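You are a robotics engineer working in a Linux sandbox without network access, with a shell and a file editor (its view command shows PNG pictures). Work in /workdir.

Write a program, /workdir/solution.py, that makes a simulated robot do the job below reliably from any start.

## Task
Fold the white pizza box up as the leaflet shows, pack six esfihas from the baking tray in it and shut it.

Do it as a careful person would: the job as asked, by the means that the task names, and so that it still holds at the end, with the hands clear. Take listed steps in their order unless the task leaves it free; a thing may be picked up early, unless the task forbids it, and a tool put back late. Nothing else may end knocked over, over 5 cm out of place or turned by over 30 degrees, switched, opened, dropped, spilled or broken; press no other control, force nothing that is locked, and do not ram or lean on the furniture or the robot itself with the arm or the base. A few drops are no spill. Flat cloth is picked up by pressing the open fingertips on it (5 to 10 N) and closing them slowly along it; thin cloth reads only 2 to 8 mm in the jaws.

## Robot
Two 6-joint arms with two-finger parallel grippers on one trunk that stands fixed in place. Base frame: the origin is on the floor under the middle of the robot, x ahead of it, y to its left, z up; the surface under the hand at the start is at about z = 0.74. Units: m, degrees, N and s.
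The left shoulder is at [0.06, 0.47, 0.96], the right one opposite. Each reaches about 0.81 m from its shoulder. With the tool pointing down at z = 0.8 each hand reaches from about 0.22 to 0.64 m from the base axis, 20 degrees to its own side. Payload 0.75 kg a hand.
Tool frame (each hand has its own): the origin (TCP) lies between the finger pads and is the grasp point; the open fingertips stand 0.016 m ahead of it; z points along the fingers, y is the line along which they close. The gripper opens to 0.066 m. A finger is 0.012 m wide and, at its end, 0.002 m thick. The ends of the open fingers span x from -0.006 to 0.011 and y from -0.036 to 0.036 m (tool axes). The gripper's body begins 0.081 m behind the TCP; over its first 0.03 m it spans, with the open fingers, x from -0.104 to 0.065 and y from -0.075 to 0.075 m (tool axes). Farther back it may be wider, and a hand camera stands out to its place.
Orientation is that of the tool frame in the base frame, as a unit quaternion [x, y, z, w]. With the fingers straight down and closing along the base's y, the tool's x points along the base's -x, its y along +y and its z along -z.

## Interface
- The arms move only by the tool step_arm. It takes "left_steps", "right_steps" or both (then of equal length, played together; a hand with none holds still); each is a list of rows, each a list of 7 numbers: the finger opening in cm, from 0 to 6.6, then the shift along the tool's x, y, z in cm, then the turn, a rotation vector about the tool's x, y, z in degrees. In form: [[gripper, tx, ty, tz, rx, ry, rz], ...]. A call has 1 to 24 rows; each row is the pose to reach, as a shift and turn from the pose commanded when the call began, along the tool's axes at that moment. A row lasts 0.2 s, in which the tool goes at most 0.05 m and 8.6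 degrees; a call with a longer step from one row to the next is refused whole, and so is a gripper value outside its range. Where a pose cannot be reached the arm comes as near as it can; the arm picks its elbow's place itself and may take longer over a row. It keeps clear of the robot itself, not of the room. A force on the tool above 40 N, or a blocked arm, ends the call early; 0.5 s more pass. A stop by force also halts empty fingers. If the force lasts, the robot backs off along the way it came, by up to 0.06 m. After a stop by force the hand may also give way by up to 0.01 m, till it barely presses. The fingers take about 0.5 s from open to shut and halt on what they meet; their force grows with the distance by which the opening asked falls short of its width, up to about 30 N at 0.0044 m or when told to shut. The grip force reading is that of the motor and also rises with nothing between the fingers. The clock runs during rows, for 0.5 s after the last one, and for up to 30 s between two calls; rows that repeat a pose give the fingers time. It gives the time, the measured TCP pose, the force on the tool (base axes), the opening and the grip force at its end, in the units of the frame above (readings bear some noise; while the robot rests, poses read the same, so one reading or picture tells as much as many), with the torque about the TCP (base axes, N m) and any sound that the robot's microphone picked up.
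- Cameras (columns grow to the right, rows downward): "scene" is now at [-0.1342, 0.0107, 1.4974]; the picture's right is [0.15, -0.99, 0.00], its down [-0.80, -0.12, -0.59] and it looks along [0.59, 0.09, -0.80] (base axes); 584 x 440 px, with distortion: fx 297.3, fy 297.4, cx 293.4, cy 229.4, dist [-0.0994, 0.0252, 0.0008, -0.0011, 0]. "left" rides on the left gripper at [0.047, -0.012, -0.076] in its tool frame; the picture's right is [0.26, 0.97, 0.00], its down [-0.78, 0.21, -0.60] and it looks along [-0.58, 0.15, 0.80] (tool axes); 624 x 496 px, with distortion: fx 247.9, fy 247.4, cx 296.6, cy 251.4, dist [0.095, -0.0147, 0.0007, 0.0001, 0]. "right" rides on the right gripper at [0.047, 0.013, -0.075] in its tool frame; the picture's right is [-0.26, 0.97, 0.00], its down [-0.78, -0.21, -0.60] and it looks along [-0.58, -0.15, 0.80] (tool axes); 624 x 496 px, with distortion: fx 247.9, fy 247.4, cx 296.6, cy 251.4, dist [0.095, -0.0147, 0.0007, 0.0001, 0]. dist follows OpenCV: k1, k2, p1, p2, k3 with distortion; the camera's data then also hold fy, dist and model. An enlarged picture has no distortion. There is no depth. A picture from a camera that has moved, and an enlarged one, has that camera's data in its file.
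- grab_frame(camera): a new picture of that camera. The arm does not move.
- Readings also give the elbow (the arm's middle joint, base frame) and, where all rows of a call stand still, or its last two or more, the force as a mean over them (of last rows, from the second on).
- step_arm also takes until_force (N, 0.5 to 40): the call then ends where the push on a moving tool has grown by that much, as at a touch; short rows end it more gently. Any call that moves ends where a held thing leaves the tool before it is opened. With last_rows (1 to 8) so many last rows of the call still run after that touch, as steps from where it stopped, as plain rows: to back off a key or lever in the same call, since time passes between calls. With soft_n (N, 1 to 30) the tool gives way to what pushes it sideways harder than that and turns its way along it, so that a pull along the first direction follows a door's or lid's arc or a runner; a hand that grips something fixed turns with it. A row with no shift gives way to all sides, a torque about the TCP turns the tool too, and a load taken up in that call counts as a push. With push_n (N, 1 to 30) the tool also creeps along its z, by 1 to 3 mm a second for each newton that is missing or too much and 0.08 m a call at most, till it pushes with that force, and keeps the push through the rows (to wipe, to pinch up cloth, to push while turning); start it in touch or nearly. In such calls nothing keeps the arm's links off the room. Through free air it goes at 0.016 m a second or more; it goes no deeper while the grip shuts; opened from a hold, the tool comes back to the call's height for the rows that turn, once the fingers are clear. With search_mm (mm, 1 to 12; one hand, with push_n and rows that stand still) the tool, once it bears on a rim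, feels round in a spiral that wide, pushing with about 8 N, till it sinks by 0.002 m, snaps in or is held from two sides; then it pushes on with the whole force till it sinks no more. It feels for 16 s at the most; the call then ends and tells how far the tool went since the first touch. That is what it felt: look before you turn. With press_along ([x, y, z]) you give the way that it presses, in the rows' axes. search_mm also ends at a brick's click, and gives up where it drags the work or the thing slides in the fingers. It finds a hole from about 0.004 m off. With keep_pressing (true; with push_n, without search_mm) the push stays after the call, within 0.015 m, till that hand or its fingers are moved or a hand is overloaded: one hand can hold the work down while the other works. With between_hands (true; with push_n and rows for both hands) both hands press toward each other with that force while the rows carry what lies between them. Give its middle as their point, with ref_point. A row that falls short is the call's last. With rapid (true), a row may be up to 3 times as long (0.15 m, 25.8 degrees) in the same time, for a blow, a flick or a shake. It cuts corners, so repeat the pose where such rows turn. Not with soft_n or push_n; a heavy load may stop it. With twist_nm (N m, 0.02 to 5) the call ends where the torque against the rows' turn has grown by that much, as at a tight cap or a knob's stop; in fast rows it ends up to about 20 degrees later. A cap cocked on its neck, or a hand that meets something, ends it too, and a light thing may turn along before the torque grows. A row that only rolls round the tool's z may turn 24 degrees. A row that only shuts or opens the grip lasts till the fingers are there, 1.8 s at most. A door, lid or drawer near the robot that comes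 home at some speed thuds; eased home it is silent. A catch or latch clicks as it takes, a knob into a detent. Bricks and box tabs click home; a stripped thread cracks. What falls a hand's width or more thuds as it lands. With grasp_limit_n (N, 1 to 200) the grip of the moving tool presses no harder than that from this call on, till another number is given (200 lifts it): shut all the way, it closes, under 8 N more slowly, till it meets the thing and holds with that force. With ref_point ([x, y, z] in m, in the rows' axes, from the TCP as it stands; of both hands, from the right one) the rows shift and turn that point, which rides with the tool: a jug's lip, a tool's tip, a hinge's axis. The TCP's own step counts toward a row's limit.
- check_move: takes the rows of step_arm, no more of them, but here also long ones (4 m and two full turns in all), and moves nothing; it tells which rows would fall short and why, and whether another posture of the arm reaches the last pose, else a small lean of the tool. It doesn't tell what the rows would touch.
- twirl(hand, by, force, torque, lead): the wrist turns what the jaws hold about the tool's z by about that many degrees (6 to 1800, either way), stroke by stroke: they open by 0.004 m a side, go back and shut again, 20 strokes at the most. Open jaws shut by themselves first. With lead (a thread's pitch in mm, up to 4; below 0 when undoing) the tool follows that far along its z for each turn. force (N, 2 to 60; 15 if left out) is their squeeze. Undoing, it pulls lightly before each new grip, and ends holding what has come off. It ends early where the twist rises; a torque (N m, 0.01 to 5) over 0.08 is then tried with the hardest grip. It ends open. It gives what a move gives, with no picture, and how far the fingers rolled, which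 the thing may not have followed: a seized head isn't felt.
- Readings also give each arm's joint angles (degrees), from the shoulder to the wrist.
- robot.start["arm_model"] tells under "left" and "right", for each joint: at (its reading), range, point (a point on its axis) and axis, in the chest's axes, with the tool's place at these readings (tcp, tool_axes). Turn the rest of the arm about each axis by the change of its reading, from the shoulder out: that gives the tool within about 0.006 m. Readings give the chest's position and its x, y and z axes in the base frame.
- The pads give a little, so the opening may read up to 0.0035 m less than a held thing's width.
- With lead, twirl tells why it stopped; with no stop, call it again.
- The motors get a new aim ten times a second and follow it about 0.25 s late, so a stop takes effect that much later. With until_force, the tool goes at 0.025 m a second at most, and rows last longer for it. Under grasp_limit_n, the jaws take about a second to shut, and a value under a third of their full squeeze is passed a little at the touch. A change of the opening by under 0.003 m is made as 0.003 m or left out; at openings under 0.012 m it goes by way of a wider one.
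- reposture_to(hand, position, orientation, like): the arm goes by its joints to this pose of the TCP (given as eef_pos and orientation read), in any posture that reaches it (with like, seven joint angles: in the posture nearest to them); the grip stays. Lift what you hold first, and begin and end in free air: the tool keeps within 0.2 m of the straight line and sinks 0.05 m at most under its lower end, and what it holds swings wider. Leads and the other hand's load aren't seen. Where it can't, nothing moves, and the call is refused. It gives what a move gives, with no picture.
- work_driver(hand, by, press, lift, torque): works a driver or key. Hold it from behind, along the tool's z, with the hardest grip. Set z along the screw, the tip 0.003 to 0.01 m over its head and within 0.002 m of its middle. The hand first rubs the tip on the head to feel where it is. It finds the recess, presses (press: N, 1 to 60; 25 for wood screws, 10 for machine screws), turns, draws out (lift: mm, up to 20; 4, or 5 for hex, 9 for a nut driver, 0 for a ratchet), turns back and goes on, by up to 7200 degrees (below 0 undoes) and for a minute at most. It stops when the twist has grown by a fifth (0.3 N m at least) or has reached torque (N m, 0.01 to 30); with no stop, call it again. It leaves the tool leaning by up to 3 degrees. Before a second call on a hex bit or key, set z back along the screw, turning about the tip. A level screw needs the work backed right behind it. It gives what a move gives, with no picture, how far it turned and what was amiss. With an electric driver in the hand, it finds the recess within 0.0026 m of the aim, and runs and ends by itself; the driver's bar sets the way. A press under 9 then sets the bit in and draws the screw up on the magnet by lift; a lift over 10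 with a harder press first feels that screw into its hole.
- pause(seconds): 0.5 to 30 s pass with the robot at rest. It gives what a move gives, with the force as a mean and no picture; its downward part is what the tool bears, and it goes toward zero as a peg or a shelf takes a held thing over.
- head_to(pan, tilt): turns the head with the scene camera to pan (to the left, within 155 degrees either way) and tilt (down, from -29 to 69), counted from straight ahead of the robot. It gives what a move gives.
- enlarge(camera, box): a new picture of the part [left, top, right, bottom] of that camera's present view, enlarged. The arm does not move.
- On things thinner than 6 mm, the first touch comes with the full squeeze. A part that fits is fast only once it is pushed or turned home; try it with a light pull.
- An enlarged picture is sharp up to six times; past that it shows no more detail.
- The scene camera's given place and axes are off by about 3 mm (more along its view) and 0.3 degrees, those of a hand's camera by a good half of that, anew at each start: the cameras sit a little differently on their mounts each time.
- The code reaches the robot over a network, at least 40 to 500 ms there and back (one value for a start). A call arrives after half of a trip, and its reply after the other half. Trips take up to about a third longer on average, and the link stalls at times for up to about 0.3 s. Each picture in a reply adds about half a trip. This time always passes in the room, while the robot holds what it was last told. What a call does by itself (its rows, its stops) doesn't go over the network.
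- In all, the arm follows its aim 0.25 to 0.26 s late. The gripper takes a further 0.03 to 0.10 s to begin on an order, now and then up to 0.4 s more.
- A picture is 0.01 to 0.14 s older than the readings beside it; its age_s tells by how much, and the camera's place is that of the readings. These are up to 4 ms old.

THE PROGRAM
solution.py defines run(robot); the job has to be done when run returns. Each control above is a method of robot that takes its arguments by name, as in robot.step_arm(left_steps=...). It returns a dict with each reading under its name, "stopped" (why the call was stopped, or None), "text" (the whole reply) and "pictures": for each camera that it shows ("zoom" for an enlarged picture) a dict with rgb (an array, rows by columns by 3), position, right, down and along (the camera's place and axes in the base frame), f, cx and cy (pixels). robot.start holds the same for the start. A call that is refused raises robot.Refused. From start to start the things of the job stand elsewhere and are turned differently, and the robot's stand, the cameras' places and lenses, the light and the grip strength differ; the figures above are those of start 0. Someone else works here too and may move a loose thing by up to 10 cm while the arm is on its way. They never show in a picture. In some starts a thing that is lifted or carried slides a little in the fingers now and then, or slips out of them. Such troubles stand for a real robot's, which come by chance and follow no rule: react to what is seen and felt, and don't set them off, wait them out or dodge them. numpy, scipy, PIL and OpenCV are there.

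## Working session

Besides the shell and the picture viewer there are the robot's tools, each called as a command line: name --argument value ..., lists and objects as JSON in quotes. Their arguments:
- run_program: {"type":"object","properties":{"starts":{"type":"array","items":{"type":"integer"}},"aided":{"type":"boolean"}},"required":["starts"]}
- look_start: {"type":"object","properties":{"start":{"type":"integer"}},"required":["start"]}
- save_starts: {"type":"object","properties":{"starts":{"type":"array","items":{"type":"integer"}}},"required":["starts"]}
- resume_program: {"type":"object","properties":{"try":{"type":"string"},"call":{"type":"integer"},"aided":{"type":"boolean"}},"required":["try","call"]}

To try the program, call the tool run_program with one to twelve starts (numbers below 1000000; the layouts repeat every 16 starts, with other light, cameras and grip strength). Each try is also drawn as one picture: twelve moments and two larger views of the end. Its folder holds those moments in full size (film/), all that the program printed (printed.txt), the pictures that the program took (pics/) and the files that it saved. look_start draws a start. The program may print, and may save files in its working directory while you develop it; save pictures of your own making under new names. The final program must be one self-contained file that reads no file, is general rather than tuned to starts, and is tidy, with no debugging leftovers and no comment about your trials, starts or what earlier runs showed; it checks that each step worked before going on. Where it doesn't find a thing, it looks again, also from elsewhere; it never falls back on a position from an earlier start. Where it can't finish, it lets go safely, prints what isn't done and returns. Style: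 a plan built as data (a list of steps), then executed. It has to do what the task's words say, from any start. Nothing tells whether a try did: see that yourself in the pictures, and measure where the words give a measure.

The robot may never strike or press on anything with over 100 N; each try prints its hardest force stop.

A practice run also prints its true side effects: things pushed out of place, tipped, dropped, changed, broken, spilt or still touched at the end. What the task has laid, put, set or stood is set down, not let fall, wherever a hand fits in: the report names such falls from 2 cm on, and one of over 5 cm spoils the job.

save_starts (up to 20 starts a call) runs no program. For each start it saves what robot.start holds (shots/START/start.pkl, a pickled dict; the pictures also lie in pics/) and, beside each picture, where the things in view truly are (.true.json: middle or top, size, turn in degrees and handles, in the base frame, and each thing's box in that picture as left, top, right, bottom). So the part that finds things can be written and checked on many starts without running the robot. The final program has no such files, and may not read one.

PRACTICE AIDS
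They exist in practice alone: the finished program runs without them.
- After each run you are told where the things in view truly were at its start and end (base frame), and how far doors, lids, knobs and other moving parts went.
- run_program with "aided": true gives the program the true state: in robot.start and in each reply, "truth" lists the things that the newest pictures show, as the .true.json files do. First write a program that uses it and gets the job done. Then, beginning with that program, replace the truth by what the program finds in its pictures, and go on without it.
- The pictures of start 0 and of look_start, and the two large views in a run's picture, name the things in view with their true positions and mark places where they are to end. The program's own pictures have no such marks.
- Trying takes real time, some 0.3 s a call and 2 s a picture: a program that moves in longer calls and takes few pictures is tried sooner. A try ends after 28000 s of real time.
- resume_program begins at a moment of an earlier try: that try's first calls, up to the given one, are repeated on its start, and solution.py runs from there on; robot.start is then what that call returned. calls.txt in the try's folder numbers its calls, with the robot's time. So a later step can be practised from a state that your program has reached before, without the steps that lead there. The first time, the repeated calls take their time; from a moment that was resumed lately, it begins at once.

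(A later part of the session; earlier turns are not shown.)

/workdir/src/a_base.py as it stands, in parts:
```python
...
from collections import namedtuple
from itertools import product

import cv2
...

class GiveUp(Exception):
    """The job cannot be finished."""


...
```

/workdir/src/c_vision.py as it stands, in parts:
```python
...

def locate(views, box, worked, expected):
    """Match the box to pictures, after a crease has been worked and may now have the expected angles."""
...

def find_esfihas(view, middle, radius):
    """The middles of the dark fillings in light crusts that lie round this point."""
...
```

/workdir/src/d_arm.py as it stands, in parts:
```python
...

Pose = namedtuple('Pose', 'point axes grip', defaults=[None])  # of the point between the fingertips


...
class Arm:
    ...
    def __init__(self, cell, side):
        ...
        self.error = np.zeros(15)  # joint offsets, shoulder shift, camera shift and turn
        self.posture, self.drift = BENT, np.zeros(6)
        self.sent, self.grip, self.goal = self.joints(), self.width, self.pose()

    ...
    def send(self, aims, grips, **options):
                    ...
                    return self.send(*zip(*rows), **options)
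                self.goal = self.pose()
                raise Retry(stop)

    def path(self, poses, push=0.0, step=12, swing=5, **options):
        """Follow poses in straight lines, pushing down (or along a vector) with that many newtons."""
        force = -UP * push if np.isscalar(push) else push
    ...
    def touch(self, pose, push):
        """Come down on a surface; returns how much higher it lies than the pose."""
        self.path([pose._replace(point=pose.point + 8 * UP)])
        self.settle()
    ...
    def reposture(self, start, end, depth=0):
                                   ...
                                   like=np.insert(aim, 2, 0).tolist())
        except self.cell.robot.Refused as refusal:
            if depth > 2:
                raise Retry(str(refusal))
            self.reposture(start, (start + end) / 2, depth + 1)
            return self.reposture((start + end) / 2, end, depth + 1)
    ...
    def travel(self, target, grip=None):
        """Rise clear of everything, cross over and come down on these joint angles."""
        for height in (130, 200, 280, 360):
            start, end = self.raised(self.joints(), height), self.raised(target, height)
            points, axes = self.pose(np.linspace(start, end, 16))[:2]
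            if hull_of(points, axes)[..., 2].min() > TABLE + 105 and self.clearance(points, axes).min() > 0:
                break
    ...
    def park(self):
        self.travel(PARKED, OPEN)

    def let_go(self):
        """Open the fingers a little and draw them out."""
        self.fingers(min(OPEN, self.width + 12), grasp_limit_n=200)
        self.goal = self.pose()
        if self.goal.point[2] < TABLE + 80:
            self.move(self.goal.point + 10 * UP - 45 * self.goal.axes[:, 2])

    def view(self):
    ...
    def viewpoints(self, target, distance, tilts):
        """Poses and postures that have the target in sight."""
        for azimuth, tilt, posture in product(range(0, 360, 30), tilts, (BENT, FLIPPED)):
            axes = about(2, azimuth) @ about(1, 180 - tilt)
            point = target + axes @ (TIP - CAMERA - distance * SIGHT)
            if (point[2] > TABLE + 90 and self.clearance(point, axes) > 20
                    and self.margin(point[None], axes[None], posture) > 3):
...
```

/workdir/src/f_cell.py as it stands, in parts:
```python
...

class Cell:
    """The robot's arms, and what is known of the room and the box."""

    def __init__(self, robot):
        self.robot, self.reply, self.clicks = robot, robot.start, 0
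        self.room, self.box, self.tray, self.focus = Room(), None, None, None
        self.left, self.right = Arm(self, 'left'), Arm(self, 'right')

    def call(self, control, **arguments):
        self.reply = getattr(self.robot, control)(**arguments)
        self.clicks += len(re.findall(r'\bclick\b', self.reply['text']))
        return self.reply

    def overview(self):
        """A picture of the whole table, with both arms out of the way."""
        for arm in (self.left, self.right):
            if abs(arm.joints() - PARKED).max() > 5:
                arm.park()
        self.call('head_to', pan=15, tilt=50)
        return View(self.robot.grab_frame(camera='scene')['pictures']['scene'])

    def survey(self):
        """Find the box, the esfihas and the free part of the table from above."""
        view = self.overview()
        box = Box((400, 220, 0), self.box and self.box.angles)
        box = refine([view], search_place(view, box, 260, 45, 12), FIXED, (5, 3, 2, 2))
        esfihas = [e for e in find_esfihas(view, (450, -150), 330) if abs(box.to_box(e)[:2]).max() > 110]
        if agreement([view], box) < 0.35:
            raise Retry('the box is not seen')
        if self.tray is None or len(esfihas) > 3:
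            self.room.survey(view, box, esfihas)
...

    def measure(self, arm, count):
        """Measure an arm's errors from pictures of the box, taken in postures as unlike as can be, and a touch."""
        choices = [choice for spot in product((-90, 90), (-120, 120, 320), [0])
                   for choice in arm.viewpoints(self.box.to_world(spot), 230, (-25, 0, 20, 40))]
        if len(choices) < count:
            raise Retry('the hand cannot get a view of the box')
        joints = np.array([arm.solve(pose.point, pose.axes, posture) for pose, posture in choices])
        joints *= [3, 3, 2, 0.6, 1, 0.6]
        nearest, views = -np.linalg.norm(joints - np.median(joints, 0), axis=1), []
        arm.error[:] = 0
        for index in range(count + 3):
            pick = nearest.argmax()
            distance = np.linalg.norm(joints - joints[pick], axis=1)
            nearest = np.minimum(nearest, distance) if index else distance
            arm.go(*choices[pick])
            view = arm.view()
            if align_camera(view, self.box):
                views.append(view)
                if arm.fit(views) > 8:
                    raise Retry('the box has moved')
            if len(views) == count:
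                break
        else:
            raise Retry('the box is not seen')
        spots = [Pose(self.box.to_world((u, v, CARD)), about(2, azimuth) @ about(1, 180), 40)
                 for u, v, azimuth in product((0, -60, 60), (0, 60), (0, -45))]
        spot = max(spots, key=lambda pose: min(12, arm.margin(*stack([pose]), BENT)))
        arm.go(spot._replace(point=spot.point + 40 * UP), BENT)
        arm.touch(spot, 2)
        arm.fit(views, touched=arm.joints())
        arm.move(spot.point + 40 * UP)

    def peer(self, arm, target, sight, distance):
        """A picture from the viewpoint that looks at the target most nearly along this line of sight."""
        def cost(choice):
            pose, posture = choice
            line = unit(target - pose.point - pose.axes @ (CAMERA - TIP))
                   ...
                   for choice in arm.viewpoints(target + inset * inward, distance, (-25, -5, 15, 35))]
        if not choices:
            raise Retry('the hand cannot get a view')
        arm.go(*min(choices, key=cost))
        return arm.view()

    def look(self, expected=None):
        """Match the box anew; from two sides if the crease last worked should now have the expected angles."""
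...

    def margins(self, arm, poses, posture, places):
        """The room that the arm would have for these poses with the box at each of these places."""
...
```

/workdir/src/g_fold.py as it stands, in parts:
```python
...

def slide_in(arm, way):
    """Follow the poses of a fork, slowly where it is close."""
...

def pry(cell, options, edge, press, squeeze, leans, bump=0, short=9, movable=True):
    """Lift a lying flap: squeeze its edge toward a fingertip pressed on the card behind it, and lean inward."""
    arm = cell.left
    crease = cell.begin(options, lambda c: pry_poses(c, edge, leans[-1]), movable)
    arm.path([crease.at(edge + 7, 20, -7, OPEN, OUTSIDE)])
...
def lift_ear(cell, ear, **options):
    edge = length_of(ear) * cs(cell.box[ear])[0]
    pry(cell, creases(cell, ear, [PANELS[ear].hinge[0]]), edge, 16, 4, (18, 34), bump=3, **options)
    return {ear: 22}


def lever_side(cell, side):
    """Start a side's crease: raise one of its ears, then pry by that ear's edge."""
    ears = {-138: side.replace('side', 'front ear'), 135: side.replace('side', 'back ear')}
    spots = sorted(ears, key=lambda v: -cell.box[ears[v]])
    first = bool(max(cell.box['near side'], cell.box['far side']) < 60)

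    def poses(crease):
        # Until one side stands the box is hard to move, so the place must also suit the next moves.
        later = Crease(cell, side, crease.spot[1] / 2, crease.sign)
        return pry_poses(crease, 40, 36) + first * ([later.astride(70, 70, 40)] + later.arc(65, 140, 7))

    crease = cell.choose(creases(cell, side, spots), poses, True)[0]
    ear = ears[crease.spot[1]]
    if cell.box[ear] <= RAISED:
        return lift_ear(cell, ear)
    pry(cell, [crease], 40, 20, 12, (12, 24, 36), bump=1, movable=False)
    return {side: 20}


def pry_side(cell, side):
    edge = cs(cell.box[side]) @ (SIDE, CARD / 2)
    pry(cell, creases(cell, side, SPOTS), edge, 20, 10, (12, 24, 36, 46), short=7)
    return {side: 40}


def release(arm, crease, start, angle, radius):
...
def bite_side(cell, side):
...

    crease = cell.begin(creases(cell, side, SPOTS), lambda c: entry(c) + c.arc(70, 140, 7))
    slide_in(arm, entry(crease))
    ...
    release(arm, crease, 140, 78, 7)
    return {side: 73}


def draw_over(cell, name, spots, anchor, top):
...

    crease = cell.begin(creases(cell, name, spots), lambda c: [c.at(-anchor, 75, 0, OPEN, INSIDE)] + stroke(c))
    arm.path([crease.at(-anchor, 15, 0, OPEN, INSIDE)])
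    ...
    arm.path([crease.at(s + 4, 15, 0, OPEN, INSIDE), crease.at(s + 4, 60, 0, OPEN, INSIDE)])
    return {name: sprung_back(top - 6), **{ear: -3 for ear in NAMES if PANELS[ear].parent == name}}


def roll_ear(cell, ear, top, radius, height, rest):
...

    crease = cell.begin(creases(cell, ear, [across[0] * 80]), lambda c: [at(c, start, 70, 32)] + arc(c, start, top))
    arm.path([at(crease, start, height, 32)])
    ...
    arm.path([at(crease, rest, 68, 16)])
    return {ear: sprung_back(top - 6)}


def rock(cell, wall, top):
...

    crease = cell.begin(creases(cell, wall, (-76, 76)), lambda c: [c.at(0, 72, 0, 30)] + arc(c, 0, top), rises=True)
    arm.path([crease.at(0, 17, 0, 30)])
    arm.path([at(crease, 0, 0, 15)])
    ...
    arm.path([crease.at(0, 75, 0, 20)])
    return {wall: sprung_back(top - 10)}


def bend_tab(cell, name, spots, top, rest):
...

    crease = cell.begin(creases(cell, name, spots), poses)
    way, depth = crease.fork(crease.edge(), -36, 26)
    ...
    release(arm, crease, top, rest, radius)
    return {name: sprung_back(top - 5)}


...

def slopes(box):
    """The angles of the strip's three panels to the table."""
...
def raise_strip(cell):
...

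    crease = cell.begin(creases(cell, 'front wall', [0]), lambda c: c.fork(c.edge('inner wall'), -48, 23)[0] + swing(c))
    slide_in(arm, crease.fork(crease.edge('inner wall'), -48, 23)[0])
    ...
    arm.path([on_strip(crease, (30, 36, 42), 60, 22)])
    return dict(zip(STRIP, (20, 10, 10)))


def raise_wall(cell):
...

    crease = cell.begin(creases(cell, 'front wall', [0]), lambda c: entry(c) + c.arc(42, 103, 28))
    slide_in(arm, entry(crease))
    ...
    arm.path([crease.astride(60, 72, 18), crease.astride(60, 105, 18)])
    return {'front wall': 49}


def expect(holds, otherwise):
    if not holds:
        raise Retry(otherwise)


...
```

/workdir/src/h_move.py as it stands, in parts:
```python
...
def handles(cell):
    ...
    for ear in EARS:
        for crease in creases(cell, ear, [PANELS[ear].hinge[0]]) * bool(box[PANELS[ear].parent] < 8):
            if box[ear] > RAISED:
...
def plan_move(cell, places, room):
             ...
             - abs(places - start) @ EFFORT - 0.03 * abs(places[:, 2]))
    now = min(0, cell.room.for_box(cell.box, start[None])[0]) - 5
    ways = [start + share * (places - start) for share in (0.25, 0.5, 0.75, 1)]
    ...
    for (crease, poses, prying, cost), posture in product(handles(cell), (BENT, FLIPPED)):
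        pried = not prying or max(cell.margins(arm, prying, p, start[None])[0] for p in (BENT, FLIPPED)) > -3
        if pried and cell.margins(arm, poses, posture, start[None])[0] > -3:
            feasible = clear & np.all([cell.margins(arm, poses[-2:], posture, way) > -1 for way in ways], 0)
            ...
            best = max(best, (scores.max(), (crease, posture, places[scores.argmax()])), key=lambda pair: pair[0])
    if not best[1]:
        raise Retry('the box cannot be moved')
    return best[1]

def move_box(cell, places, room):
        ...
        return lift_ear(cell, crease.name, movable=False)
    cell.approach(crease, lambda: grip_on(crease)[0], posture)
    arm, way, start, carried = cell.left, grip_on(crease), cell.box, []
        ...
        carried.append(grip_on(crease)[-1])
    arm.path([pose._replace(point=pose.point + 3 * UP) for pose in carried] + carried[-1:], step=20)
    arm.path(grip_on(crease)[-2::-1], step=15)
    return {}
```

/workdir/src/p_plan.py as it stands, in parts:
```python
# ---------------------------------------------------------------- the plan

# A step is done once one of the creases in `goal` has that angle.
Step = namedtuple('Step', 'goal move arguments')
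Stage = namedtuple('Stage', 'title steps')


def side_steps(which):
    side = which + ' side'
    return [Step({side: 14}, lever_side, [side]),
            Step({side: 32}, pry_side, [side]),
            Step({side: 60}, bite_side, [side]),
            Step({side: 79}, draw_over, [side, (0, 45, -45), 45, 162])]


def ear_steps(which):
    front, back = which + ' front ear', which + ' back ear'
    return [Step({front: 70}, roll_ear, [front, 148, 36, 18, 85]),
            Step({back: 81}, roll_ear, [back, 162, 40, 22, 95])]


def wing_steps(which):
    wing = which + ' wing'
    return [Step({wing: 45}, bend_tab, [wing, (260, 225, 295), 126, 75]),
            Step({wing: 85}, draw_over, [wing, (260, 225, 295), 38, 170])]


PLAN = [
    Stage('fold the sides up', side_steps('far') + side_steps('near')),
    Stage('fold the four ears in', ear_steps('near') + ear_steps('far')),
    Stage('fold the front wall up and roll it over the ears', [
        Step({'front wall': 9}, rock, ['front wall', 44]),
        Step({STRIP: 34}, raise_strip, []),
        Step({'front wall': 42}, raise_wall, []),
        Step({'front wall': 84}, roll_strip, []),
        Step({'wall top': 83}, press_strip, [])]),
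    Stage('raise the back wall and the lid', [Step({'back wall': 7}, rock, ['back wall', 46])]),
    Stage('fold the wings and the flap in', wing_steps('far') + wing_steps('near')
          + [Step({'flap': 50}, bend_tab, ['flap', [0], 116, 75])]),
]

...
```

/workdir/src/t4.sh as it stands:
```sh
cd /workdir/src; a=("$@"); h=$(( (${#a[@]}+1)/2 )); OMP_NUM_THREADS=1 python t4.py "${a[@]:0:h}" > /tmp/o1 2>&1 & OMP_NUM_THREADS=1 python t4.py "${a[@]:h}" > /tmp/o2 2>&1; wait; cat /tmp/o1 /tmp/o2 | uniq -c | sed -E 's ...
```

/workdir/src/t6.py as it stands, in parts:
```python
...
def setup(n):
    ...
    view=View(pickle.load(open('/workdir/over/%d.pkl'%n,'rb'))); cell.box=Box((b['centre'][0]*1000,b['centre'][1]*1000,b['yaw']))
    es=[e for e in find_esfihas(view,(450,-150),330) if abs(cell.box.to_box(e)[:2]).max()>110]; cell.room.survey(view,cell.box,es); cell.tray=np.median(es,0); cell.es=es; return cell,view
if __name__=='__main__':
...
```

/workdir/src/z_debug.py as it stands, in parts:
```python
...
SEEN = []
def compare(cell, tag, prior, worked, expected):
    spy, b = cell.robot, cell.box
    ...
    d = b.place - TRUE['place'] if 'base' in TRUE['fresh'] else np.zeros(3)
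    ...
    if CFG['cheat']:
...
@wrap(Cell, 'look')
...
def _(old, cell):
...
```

```bash
cd /workdir/dev; sed -n '34,100p' lid.py; cat e24.py
```

```text
def tilted(P,close,t,h='right'):
    d=P-SHOULDER[h]; d[2]=0; n=np.cross(UP,close); n*=np.sign(n@d); c,s=cs(t); z=-UP*c+n*s; return frame(z,np.cross(UP,n))
def least(A,P,close):
    for t in range(0,50,5):
        R=tilted(P,close,t,A.h)
        if A.margin([(P,R),(P+UP*0.06,R)],False)>4: return t
    raise ValueError('far')
def rise(A,z=0.88): p,R=A.goal; A.move(np.array([p[0],p[1],max(p[2],z)]),step=0.04)
def pack(b):
    A=b.R; A.raw=lambda *a:planar(A,*a); A.margin=lambda *a:9; rise(b.L); b.L.want=False; b.L.go(np.array([0.3,0.45,0.95]),DOWN); S=[(u,v) for v in(62,4,-54) for u in(45,-45)]
    for i in range(8):
        if not S: break
        b.look(0,-200,0,130); b.sync()
        E=sorted([np.array(t['centre']) for t in b.last['truth'] if t['name']=='esfiha' and b.loc(np.array(t['centre']))[1]<-110],key=lambda p:-p[1]) if not b.last.get('mock') else [np.array([.46,-.2,.753])]*6; e=E[0]; u,v=S[0]
        Q=b.W(u,v,6); P=np.array([e[0],e[1],0.747]); t=max(least(A,Q,0),least(A,P,0)); R=tilted(P,0,t); R2=tilted(Q,0,t); o=lambda R:R[:,2]*[1,1,0]*0.008
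        A.want=False; A.go(P+o(R)+UP*0.07,R,0.066); A.path([(P+o(R)+UP*0.025,R,0.066),(P+o(R),R)]); A.send([A.qc],[0],grasp_limit_n=3.5)
        if width(A)<40 and not b.last.get('mock'): A.fingers(0.066); rise(A); continue
        A.path([(P+o(R)+UP*0.075,R),(Q+o(R2)+UP*0.075,R2),(Q+o(R2)+UP*0.02,R2),(Q+o(R2),R2)],step=0.03); A.fingers(0.064); A.move(Q+o(R2)+UP*0.08); S.pop(0)
    A.go(np.array([0.33,-0.3,0.92]),DOWN); refresh(b); print([np.round(b.loc(np.array(t['centre']))) for t in b.last['truth'] if t['name']=='esfiha']); lidlook(b); b.L.show('packed')
def planar(s,p,R,flip):
    t=np.arccos(np.clip(-R[2,2],-1,1)); p=p-s.err[9:12]/1000; S=SHOULDER[s.h]; off=s.err[6:9]/1000+TIP; d=p-S; a0=np.arctan2(d[1],d[0])-np.arcsin(off[1]/np.hypot(d[0],d[1])); R=Rz(a0)@Ry(np.pi-t)
    q=ik(s.h,p-R@off,R)
    if q is None: return None
    a=q*SG[s.h]; a[3:]=0,180-np.degrees(t)-a[1]-a[2],0; return a*SG[s.h]-s.err[:6]
def tilted(P,close,t,h='right'): d=P-SHOULDER[h]; return Rz(np.arctan2(d[1],d[0]))@Ry(np.pi-np.radians(t))
def least(A,P,close):
    for t in range(0,50,5):
        q=[A.raw(p,tilted(P,0,t),0) for p in(P,P+UP*0.075)]
        if all(x is not None and x[2]>30 and x[1]<62 for x in q): return t
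    raise ValueError('far')
def wing1(b,su,v=280):
    def op(b): lidlook(b); c,s=cs(angle(b,('right' if su>0 else 'left')+' lid wing',0)); tab(b,Fold(b,97.5*su,v,(su,0)),hover(b,v)+34*s,Lf=34*c)
    rise(b.L); do(b,op); lidlook(b); b.L.show('lid')
def lidpose(b,al,be,d,off,tilt,sg,g=0.05):
    P=np.array([106.5,1.5])+43.5*np.array(cs(al)); c,s=cs(al+be); P=P+d*np.array([c,s])+off*np.array([s,-c]); c,s=cs(tilt)
    return b.W(0,*P),frame(-UP*c-b.B[:,1]*s,b.B[:,0]*sg),g
def close(b):
    L=b.L; rise(L); lidlook(b); b.sync(); a0=angle(b,'back wall',20)-2
    way=lambda o:[lidpose(b,a0,0,235,18,50,o),lidpose(b,a0,0,185,18,50,o)]+[lidpose(b,a,0,185,np.interp(a,[10,36],[12,3]),50,o) for a in np.linspace(a0+8,90,8)]+[lidpose(b,90,a,180,3,np.interp(a,[0,90],[50,20]),o) for a in range(10,91,10)]
    o=L.choose(lambda o:[w[:2] for w in way(o)],move=False); W=way(o)
    L.go(W[0][0]+UP*0.1,W[0][1],0.05); L.path(W[:2]); L.show('under')
    for i,j in((2,5),(5,8),(8,10),(10,13),(13,15),(15,17),(17,18),(18,19)): L.path(W[i:j],step=0.015); b.look(0,100,120,60); L.show('lid %d'%j)
    L.move(W[-1][0]-UP*0.003,force=(0,0,-5)); b.look(0,60,45,50); L.show('press'); L.move(W[-1][0]+UP*0.015); L.show('ease'); L.move(W[-1][0]+UP*0.1); b.look(0,60,45,50); L.show('off')
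def liftlid(b,top=50):
    L=b.L; rise(L); lidlook(b); b.sync(); a0=angle(b,'back wall',1)-1
    def at(a,o,g,r=14):
        c,s=cs(a); P=np.array([106.5,1.5])+244*np.array([c,s])+r*np.array([-s,c]); return b.W(0,*P),frame(-UP*c+b.B[:,1]*s,b.B[:,1]*c*o+UP*s*o),g/1000
    o=L.choose(lambda o:[at(a,o,0)[:2] for a in range(0,top+6,8)],move=False)
    L.go(*at(a0,o,30,70)); L.path([at(a0,o,30)]); L.fingers(0); l0=a0
    for l in(top/2,top): L.path([at(a,o,0) for a in np.linspace(l0,l,5)[1:]],step=0.015); l0=l; b.look(0,150,70,110); L.show('lift %d'%l)
    L.path([at(a,o,0) for a in np.linspace(top,top*.45,5)[1:]],step=0.015); L.path([at(top*.45,o,24)]); L.path([at(top*.45,o,24,60)]); b.look(0,150,70,110); L.show('off')
def close(b):
    L=b.L; A=b.R; A.raw=lambda *a:planar(A,*a); A.margin=lambda *a:9; rise(L); b.sync(); b.look(0,200,20,40); a0=angle(b,'back wall',8)-3
    P=b.W(0,-101,47); R=tilted(P,0,max(25,least(A,P,0))); A.go(P+UP*0.06,R); A.fingers(0); A.touch(P,2); A.move(P,force=(0,0,-10))
    way=lambda o:[lidpose(b,a0,0,235,14,50,o),lidpose(b,a0,0,192,14,50,o)]+[lidpose(b,a,0,185,np.interp(a,[10,36],[12,3]),50,o) for a in np.linspace(a0+8,90,8)]+[lidpose(b,90,a,180,3,np.interp(a,[0,90],[50,20]),o) for a in range(10,61,10)]
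    o=L.choose(lambda o:[w[:2] for w in way(o)],move=False); W=way(o)
    L.go(W[0][0]+UP*0.1,W[0][1],0.05); L.path(W[:13],step=0.015); A.move(P+UP*0.02-b.B[:,1]*0.01); A.move(P+UP*0.05-b.B[:,1]*0.15,step=0.03); b.look(0,60,70,110); b.sync(); L.path(way(o)[13:],step=0.015); L.sg=o
def home(b):
    L=b.L; o=L.sg
    def rep(t): b.look(0,110,40,25); a=angle(b,'back wall',-1); b.look(0,-40,45,50); L.show('%s bw=%.0f'%(t,a))
    for al,be,d,F in((88,70,120,1),(86,80,70,2),(85,88,50,3),(87,90,60,4),(90,90,120,4),(90,90,175,4),(90,90,175,12)):
        L.path([lidpose(b,al,be,d,2,25,o)],force=(0,0,-F),step=0.006); rep('%d %d'%(be,d))
    P=L.goal[0]; L.move(P+UP*0.02); rep('ease'); L.move(P+UP*0.1); rep('off')
def wingD(b): pass
def check1(b):
    lidlook(b); b.sync(); b.L.show('start')
    for su,n in((1,'right'),(-1,'left')):
        if angle(b,n+' lid wing',0)<35 and not b.last.get('mock'): wing1(b,su)
        if angle(b,n+' lid wing',0)<85 and not b.last.get('mock'): wing2(b,su)
def flapA(b):
    rise(b.L); do(b,lambda b:(lidlook(b),tab(b,Fold(b,0,350.5,(0,1)),hover(b,385),top=26))); lidlook(b)
def moveP(b): rise(b.L); refresh(b); shift(b,0.33,0.09,-8); print('\n'*3)
def closeB(b):
    L=b.L; A=b.R; A.raw=lambda *a:planar(A,*a); A.margin=lambda *a:9; rise(L); b.sync(); b.look(0,200,20,40); a0=angle(b,'back wall',8)-3; V=b.B[:,1]
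    def rep(t): b.look(0,110,40,25); a=angle(b,'back wall',-1); b.look(0,-80,60,30); L.show('%s bw=%.0f'%(t,a)); print(b.loc(A.pose()[0]).round(),b.last['right_force'])
    P=b.W(0,-96,49); R=tilted(P,0,42); A.go(P+UP*0.06,R); A.fingers(0); A.touch(P,2); A.move(P,force=V-UP*10); rep('hold')
    way=lambda o:[lidpose(b,a0,0,235,14,50,o),lidpose(b,a0,0,192,14,50,o)]+[lidpose(b,a,0,185,np.interp(a,[10,36],[12,3]),50,o) for a in np.linspace(a0+8,90,8)]+[lidpose(b,90,a,np.interp(a,[0,60],[180,130]),3,np.interp(a,[0,90],[50,30]),o) for a in(10,20,30,40,50,60,66,72,78,84,88)]
    o=L.choose(lambda o:[w[:2] for w in way(o)],move=False); W=way(o)
    L.go(W[0][0]+UP*0.1,W[0][1],0.05); L.path(W[:17],step=0.015); rep('swept')
    A.move(P,tilted(P,0,29),force=V*2-UP*12); rep('upright')
    for w in W[17:]: L.path([w],step=0.006,force=-UP*2); rep('down')
    A.path([(P+UP*0.015-V*0.01,A.goal[1]),(P+UP*0.04-V*0.12,A.goal[1])],step=0.03); rep('away')
    L.path([lidpose(b,90,92,130,2,30,o)],force=-UP*9); rep('press')
    P=L.goal[0]; L.move(P+UP*0.1); rep('off'); b.r.pause(seconds=30); rep('later')
def run(robot): play(robot,[wingD,check1,flapA,moveP,closeB])
```

```bash
cd /workdir; ls runs | grep -E "^07[2-8]"; ls runs/078*/ runs/078*/film runs/078*/pics | head -60; tail -30 runs/078*/printed.txt | cut -c1-200
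```

```text
072_start6
073_start6
074_start6
075_start6
076_start6
077_start6
078_start6
runs/078_start6/:
calls.txt
film
film.png
pics
printed.txt
solution.py

runs/078_start6/film:
00_780s.png
01_780s.png
02_782s.png
03_782s.png
04_824s.png
05_824s.png
06_872s.png
07_872s.png
08_920s.png
09_920s.png
10_957s.png
11_957s.png

runs/078_start6/pics:
517_scene.json
517_scene.png
518_zoom.json
518_zoom.png
520_zoom.json
520_zoom.png
531_zoom.json
531_zoom.png
532_zoom.json
532_zoom.png
543_zoom.json
543_zoom.png
545_zoom.json
545_zoom.png
552_zoom.json
552_zoom.png
563_zoom.json
563_zoom.png
565_zoom.json
565_zoom.png
574_zoom.json
574_zoom.png
583_zoom.json
583_zoom.png
584_zoom.json
584_zoom.png
589_zoom.json
589_zoom.png
590_zoom.json
590_zoom.png
592_zoom.json
592_zoom.png
593_zoom.json
593_zoom.png
595_zoom.json
595_zoom.png
596_zoom.json
shifted l @ 112 49 68 e -0 -0 1 F 1 0 -4 g 26.1 0.0N rs=89 rbe=85 bw=9 wt=87 iw=92 fw=89 rlw=89 lbe=85 box 329 91 741 -8.0  




MARK moveP clock 875.0
hold bw=9 l @ 112 50 143 e 0 0 3 F 2 -1 -2 g 26.1 0.0N wt=87 fw=89 rs=89 rbe=85 ls=90 bw=9 lbe=85 rlw=89 box 330 90 742 -9.0  
[ -1. -98.  49.] [3.9, 5.9, 5.5]
choose 15 0 0
swept bw=-1 l @ 1 -10 102 e 1 1 2 F -3 5 3 g 49.8 0.1N wt=88 l=63 iw=92 fw=89 lf=58 rlw=89 llw=90 rs=89 box 329 86 741 -9.0  
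[  -1. -101.   49.] [-0.6, 1.1, 9.6]
upright bw=-1 l @ 2 -9 105 e 3 2 5 F -6 10 8 g 50.5 1.3N wt=88 l=62 iw=91 fw=91 lf=87 rlw=89 llw=90 rs=89 box 329 86 741 -9.0  
[ -1. -99.  48.] [-2.9, -8.7, 16.8]
down bw=-1 l @ 3 -13 88 e 3 2 -0 F -3 6 5 g 49.8 0.1N wt=88 l=71 lf=101 iw=91 fw=91 rlw=89 llw=90 rs=89 box 329 86 741 -9.0  
[ -1. -99.  48.] [-1.6, -8.4, 17.3]
down bw=-1 l @ 3 -17 79 e 3 3 4 F -8 13 14 g 50.2 0.1N lf=104 wt=88 l=74 iw=91 fw=90 rlw=89 llw=90 rs=89 box 329 86 741 -9.0  
[ -1. -99.  48.] [-1.4, -9.2, 17.7]
down bw=-1 l @ 4 -18 62 e 5 4 1 F -4 9 6 g 50.2 0.5N lf=101 wt=90 l=87 iw=89 fw=90 rlw=88 llw=89 rs=89 box 329 86 741 -9.0  
[   0. -100.   48.] [-2.4, -9.8, 20.2]
down bw=-1 l @ 4 -18 60 e 5 5 7 F -7 16 19 g 50.2 0.5N wt=90 lf=101 l=88 iw=89 fw=89 rlw=88 llw=89 rs=89 box 329 86 741 -9.0  
[   1. -101.   47.] [-2.4, -11.1, 20.2]
away bw=-1 l @ 1 -21 52 e 1 2 -1 F -3 5 3 g 49.8 0.5N l=92 lf=87 wt=90 iw=89 rlw=88 fw=89 llw=88 rs=89 box 327 85 741 -9.0  
[   2. -215.   88.] [2.9, 5.7, -2.9]
press bw=-1 l @ -0 -22 44 e 0 1 2 F -3 6 17 g 49.8 0.1N l=92 wt=90 lf=88 iw=89 fw=89 rlw=88 rs=89 llw=88 box 326 86 741 -9.0  
[   2. -216.   88.] [2.3, 5.0, -2.9]
off bw=-1 l @ -0 -23 142 e -0 0 -1 F 0 0 -4 g 49.8 0.0N l=94 wt=90 fw=89 iw=90 lf=85 rlw=88 llw=88 rs=89 box 326 86 741 -9.0  
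[   2. -217.   89.] [2.3, 3.3, -3.0]
later bw=-1 l @ -0 -23 142 e -0 0 -1 F 0 0 -4 g 49.8 0.0N l=94 wt=90 fw=89 iw=90 lf=85 rlw=88 llw=88 rs=89 box 326 86 741 -9.0  
[   2. -217.   89.] [2.3, 3.3, -3.0]
MARK closeB clock 924.9
```

View /workdir/runs/078_start0/film.png

```text
The path /workdir/runs/078_start0/film.png does not exist. Please provide a valid path.
```

```bash
cd /workdir; ls runs/078_start6/pics | tail -12; python - <<'E'
from PIL import Image
import glob
fs=sorted(glob.glob('/workdir/runs/078_start6/pics/*zoom.png'))
ims=[Image.open(f).convert('RGB').resize((440,330)) for f in [fs[5],fs[-1]]]+[Image.open('/workdir/runs/078_start6/film/11_957s.png').convert('RGB').resize((440,330))]
W=Image.new('RGB',(1320,330))
for i,m in enumerate(ims): W.paste(m,(440*i,0))
W.save('/tmp/a.png')
E
```

```text
611_zoom.json
611_zoom.png
612_zoom.json
612_zoom.png
614_zoom.json
614_zoom.png
615_zoom.json
615_zoom.png
617_zoom.json
617_zoom.png
618_zoom.json
618_zoom.png
```

View /tmp/a.png

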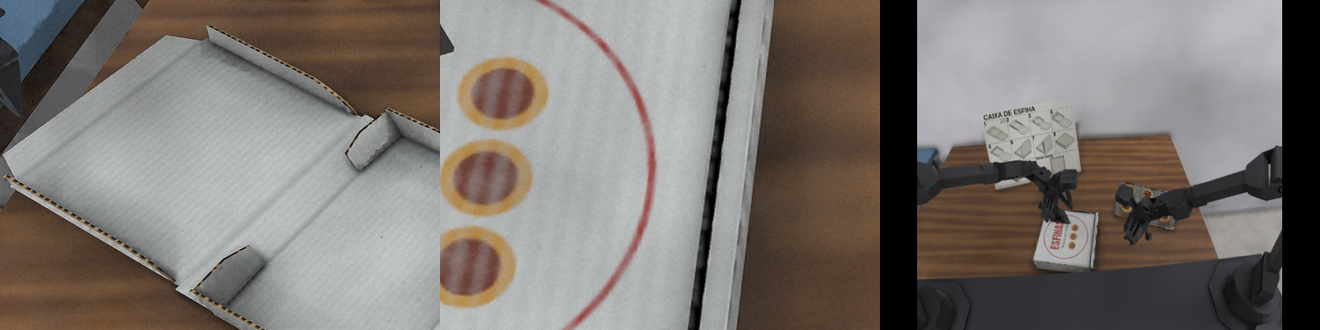

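```bash
cd /workdir; python - <<'E'
import pickle,numpy as np,glob
from PIL import Image
fs=sorted(glob.glob('runs/078_start6/film/*.png'))
ims=[Image.open(f).convert('RGB') for f in fs[8:10]+fs[10:11]]
print([i.size for i in ims])
W=Image.new('RGB',(sum(i.size[0] for i in ims),ims[0].size[1])); x=0
for m in ims: W.paste(m,(x,0)); x+=m.size[0]
W.save('/tmp/a.png')
E
grep -n "def choose" -A14 dev/ctl.py | cut -c1-220
```

```text
[(640, 400), (640, 400), (640, 400)]
38:    def choose(s,make,opts=(1,-1),move=True):
39-        best=max((min(s.margin(make(o),f),15)-1*f,-i,f) for i,o in enumerate(opts) for f in(False,True)); print('choose %.0f %d %d'%best)
40-        if best[0]<2 and move:
41-            b=s.b; G=np.array(np.meshgrid(np.arange(.28,.455,.01),np.arange(.05,.46,.02),np.arange(-30,31,10.),indexing='ij')).reshape(3,-1).T; G=G[G[:,0]+np.maximum(-np.sin(np.radians(G[:,2]))*.3,np.sin(np.radians(G[
42-            y0=np.degrees(np.arctan2(b.B[1,0],b.B[0,0])); Q=Rot.from_euler('z',(G[:,2]-y0)[:,None],degrees=True).as_matrix(); C=np.c_[G[:,:2],0*G[:,0]+.74]; m=-99
43-            for o in opts:
44-                ps=make(o); P=C[:,None]+np.einsum('gij,nj->gni',Q,np.array([p for p,R in ps])-b.c); R=Q[:,None]@np.array([R for p,R in ps])
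45-                for f in(False,True): m=np.maximum(m,s.margins(P,R,f))
46-            i=np.argmax(np.minimum(m,12)-np.linalg.norm(C-b.c,axis=1)*20-np.abs(G[:,2])*.05); print('choose station',G[i].round(2),m[i].round()); raise Need(G[i])
47-        s.want=best[2]; return opts[-best[1]]
48-    def go(s,p,R,g=None):
49-        """free move to a pose above the work"""
50-        p0,R0=s.goal; r=rv(R0.T@R); way=[(p0+(p-p0)*t,R0@Rot.from_rotvec(np.radians(r)*t).as_matrix()) for t in np.linspace(0,1,9)]
51-        if s.want==s.flip and np.linalg.norm(r)<60 and s.margin(way,s.flip)>-5: s.path([(p,R,s.grip if g is None else g)],step=0.04,turn=8)
52-        else: s.jump(p,R,s.want)
```

View /tmp/a.png

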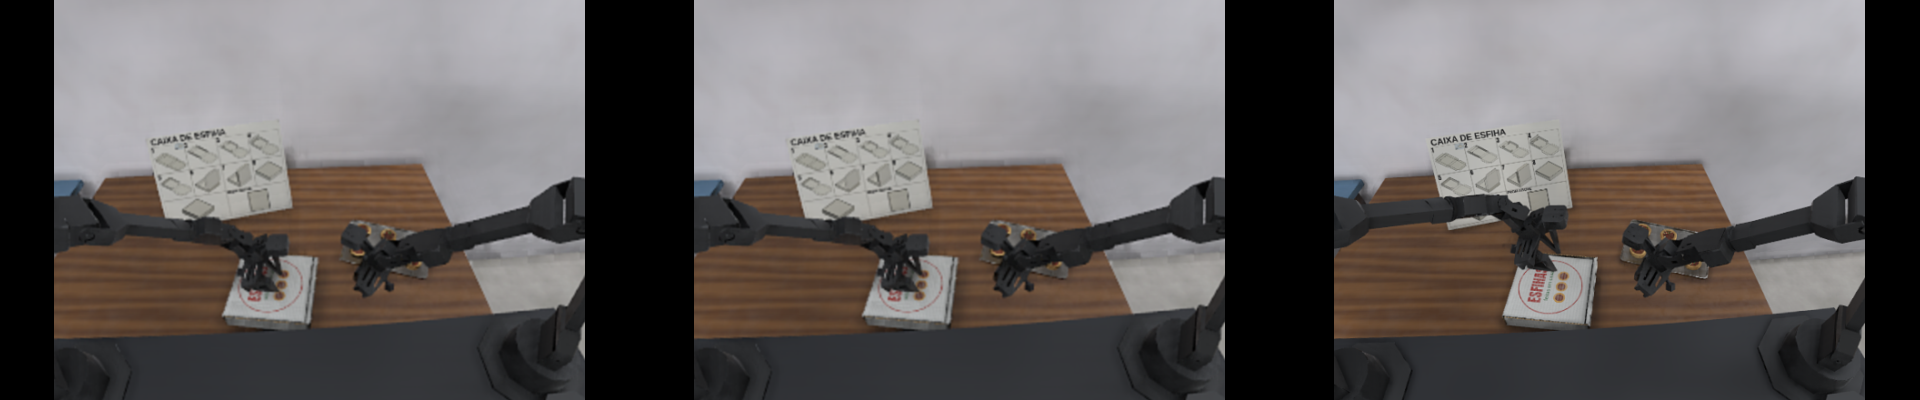

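```bash
cd /workdir; cp -r src src_bak_0230; cd src; python - <<'E'
def sub(f,*pairs):
    s=open(f).read()
    for a,b in pairs:
        assert s.count(a)==1,(f,a,s.count(a))
        s=s.replace(a,b)
    open(f,'w').write(s)
def cut(f,a,b,new):
    s=open(f).read(); i=s.index(a); j=s.index(b,i) if b else len(s); open(f,'w').write(s[:i]+new+s[j:])

sub('a_base.py',('''class GiveUp(Exception):
    """The job cannot be finished."""
''','''def expect(holds, otherwise):
    if not holds:
        raise Retry(otherwise)
'''))
cut('c_vision.py','def locate(','def find_esfihas','''def locate(views, box, outcomes):
    """Match the box to pictures, after a move that may have left its creases at any of these angles."""
    best = (0, None)
    guesses = [box.bent(outcome) for outcome in outcomes] + [box]
    loose = {part for outcome in outcomes for name in outcome for part in lineage(name)[:1 if name in LONG else 3]}
    loose = [name for name in NAMES if name in loose]
    spread = np.where(np.isin(NAMES, loose), 3 * GIVE, GIVE)
    for radius, swing, pitch in ((25, 6, 5), (130, 30, 10)):
        for guess in guesses:
            trial = refine(views, search_place(views[0], guess, radius, swing, pitch), spread, (8, 5, 3))
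            for span in (120, 12) if loose else ():
                for name in loose[1:] if loose[0] == 'base' else loose:
                    scan_angle(views, trial, name, span)
                trial = refine(views, trial, FIXED, (5, 3))
            trial = refine(views, trial.bent({n: guess[n] for n in NAMES if n not in loose}), spread, (5, 3, 2, 2))
            best = max(best, (agreement(views, trial), trial), key=lambda pair: pair[0])
        if best[0] > 0.6:
            break
    return best[1] if best[0] > 0.45 else None


''')
sub('c_vision.py',("loose = [name for name in NAMES if name in loose]","loose = [name for name in NAMES[1:] if name in loose]"),("loose[1:] if loose[0] == 'base' else loose","loose"))
sub('d_arm.py',
("        self.posture, self.drift = BENT, np.zeros(6)\n","        self.measured, self.posture, self.drift = False, BENT, np.zeros(6)\n"),
('''        except self.cell.robot.Refused as refusal:
            if depth > 2:
                raise Retry(str(refusal))
''','''        except Retry:
            if depth > 2:
                raise
'''),
('''        for height in (130, 200, 280, 360):
            start, end = self.raised(self.joints(), height), self.raised(target, height)
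''','''        ceiling = self.cell.ceiling()
        for height in ceiling + np.array([40, 110, 190, 270]):
            start, end = self.raised(self.joints(), height), self.raised(target, height)
'''),
("[..., 2].min() > TABLE + 105 and self.clearance(points, axes).min() > 0:","[..., 2].min() > TABLE + ceiling + 15 and self.clearance(points, axes).min() > 0:"),
('''        self.travel(PARKED, OPEN)
''','''        if abs(self.joints() - PARKED).max() > 5:
            self.travel(PARKED, OPEN)
'''),
('''        self.fingers(min(OPEN, self.width + 12), grasp_limit_n=200)
        self.goal = self.pose()
        if self.goal.point[2] < TABLE + 80:
            self.move(self.goal.point + 10 * UP - 45 * self.goal.axes[:, 2])
''','''        self.goal = self.pose()
        if self.goal.point[2] < TABLE + 80:
            self.fingers(min(OPEN, self.width + 12))
            self.move(self.goal.point + 10 * UP - 45 * self.goal.axes[:, 2], grasp_limit_n=200)
'''),
('''        """Poses and postures that have the target in sight."""
''','''        """Poses and postures that have the target in sight."""
        lowest = TABLE + self.cell.ceiling()
'''),
("if (point[2] > TABLE + 90 and self.clearance","if (point[2] > lowest and self.clearance"),
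)
cut('f_cell.py','class Cell:','    def survey(','''class Cell:
    """The robot's arms, and what is known of the room and the box."""

    def __init__(self, robot):
        self.robot, self.reply, self.clicks, self.locked = robot, robot.start, 0, False
        self.room, self.box, self.packed = Room(), None, []
        self.focus, self.outcomes = None, []  # the crease being worked, and the angles that this may leave
        self.left, self.right = Arm(self, 'left'), Arm(self, 'right')

    def call(self, control, **arguments):
        try:
            self.reply = getattr(self.robot, control)(**arguments)
        except self.robot.Refused as refusal:
            raise Retry(str(refusal))
        self.clicks += len(re.findall(r'\\bclick\\b', self.reply['text']))
        return self.reply

    def ceiling(self):
        """The height above which a hand is clear of the box."""
        boxes = [self.box.bent(outcome) for outcome in self.outcomes + [{}]] if self.box else []
        return max([90] + [box.rim()[:, 2].max() - TABLE + 15 for box in boxes])

    def overview(self):
        """A picture of the whole table, with both arms out of the way."""
        self.right.park()
        self.left.park()
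        self.call('head_to', pan=15, tilt=50)
        return View(self.robot.grab_frame(camera='scene')['pictures']['scene'])

''')
cut('f_cell.py','    def survey(','    def measure(','''    def esfihas_outside(self, view):
        return [e for e in find_esfihas(view, (450, -120), 330) if abs(self.box.to_box(e)[:2]).max() > 110]

    def survey(self):
        """Find the box, the tray and the free part of the table from above."""
        view = self.overview()
        guesses = [Box((400, 220, 0), self.box and self.box.bent(outcome).angles) for outcome in self.outcomes + [{}]]
        found = [refine([view], search_place(view, box, 260, 45, 12), FIXED, (5, 3, 2, 2)) for box in guesses]
        box = max(found, key=lambda box: agreement([view], box))
        expect(agreement([view], box) > 0.35, 'the box is not seen')
        self.box = box
        esfihas = self.esfihas_outside(view)
        if len(esfihas) > 3:
            self.room.survey(view, box, esfihas)

''')
cut('f_cell.py','    def measure(','    def peer(','''    def measure(self, arm, count):
        """Measure an arm's errors from pictures of the box, taken in postures as unlike as can be."""
        choices = [choice for spot in product((-90, 90), (-120, 120, 320), [0])
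                   for choice in arm.viewpoints(self.box.to_world(spot), 230, (-25, 0, 20, 40))]
        expect(len(choices) >= count, 'the hand cannot get a view of the box')
        joints = np.array([arm.solve(pose.point, pose.axes, posture) for pose, posture in choices])
        joints *= [3, 3, 2, 0.6, 1, 0.6]
        nearest, views = -np.linalg.norm(joints - np.median(joints, 0), axis=1), []
        arm.error[:] = 0
        for index in range(count + 3):
            pick = nearest.argmax()
            distance = np.linalg.norm(joints - joints[pick], axis=1)
            nearest = np.minimum(nearest, distance) if index else distance
            arm.go(*choices[pick])
            view = arm.view()
            if align_camera(view, self.box):
                views.append(view)
                expect(arm.fit(views) < 8, 'the box has moved')
            if len(views) == count:
                return views
        raise Retry('the box is not seen')

    def start(self):
        """Find the box, and measure the left arm by pictures of it and a touch on it."""
        self.survey()
        arm, views = self.left, self.measure(self.left, 8)
        spots = [Pose(self.box.to_world((u, v, CARD)), about(2, azimuth) @ about(1, 180), 40)
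                 for u, v, azimuth in product((0, -60, 60), (0, 60), (0, -45))]
        spot = max(spots, key=lambda pose: min(12, arm.margin(*stack([pose]), BENT)))
        arm.go(spot.above(40), BENT)
        arm.touch(spot, 2)
        arm.fit(views, touched=arm.joints())
        arm.path([spot.above(40)])
        arm.measured = True

''')
cut('f_cell.py','    def look(','    def margins(','''    def look(self):
        """Match the box anew, from two sides if a crease has been worked, and see what lies in it."""
        spot, out = (self.focus.spot * [1, 1, 0], self.focus.out) if self.focus else (0 * UP, np.array([0.0, -1, 0]))
        self.right.park()
        for attempt in range(3):
            views = [self.peer(self.left, self.box.to_world(spot + 10 * UP), -cs(slant) @ [UP, self.box.axes @ out],
                               self.ceiling() + 140 + 40 * attempt)
                     for slant in ((25, -35) if self.outcomes or attempt else (0,))]
            box = locate(views, self.box, self.outcomes)
            if box:
                self.box, self.focus, self.outcomes = box, None, []
                seen = [box.to_box(e)[:2] for e in find_esfihas(views[0], box.origin, 140)]
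                self.packed = [e for e in seen if abs(e).max() < 100]
                return
            if attempt:
                self.survey()
        raise Retry('the box is not seen')

    def confirm(self, arm):
        """Whether a picture from where this hand is shows the box in its place; if so, the place is made finer."""
        view = arm.view()
        box = refine([view], self.box, GIVE / 2, (10, 6, 3, 2), leeway=(2, 2, 0.5))
        if agreement([view], box) > 0.5:
            self.box = box
        return self.box is box

    def approach(self, crease, hover, posture, outcomes):
        """Bring the left hand over its work, and make sure from there that the box is still in place."""
        self.left.go(hover(), posture)
        if not self.confirm(self.left):
            before, self.focus = self.box.place, crease
            self.look()
            expect(abs(self.box.place - before).max() < 3, 'the box has moved')
            self.left.go(hover(), posture)
        self.focus, self.outcomes = crease if outcomes else None, outcomes

''')
cut('f_cell.py','    def choose(',None,'''    def room_for(self, paths, places):
        """The left arm's room at each of these places for the best of these paths, in its better posture."""
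        return np.max([self.margins(self.left, path, p, places) for path in paths for p in (BENT, FLIPPED)], 0)

    def here(self):
        return self.box.place[None]

    def free_places(self):
        return PLACES[self.room.for_box(self.box, PLACES) > 0]

    def require(self, room_at):
        """Raise Misplaced if a move has too little room here, by this function of places, and more elsewhere."""
        here = room_at(self.here())[0]
        if here < 1:
            places = self.free_places()
            there = room_at(places)
            if there.max() > here + 4 or here < -6:
                raise Misplaced(places, there)

    def choose(self, options, poses):
        """The option and posture that leave the left arm most room for its poses."""
        pairs = list(product(options, (BENT, FLIPPED)))
        rooms = [self.margins(self.left, poses(option), posture, self.here())[0] for option, posture in pairs]
        return pairs[np.argmax(np.minimum(rooms, 12) - 0.2 * np.arange(len(pairs)))]

    def begin(self, options, poses, outcomes, movable=True, rises=False):
        """Choose among creases for a move with these poses, and bring the hand to the first pose."""
        if movable:
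            self.require(lambda places: np.minimum(self.room_for(map(poses, options), places),
                                                   self.room.for_box(self.box, places, rises) + 25 * (not rises)))
        crease, posture = self.choose(options, poses)
        self.approach(crease, lambda: poses(crease)[0], posture, outcomes)
        return crease
''')
sub('d_arm.py',("""Pose = namedtuple('Pose', 'point axes grip', defaults=[None])  # of the point between the fingertips
""",'''
class Pose(namedtuple('Pose', 'point axes grip', defaults=[None])):
    """The point between the fingertips, the tool's axes and the opening."""

    def above(self, height):
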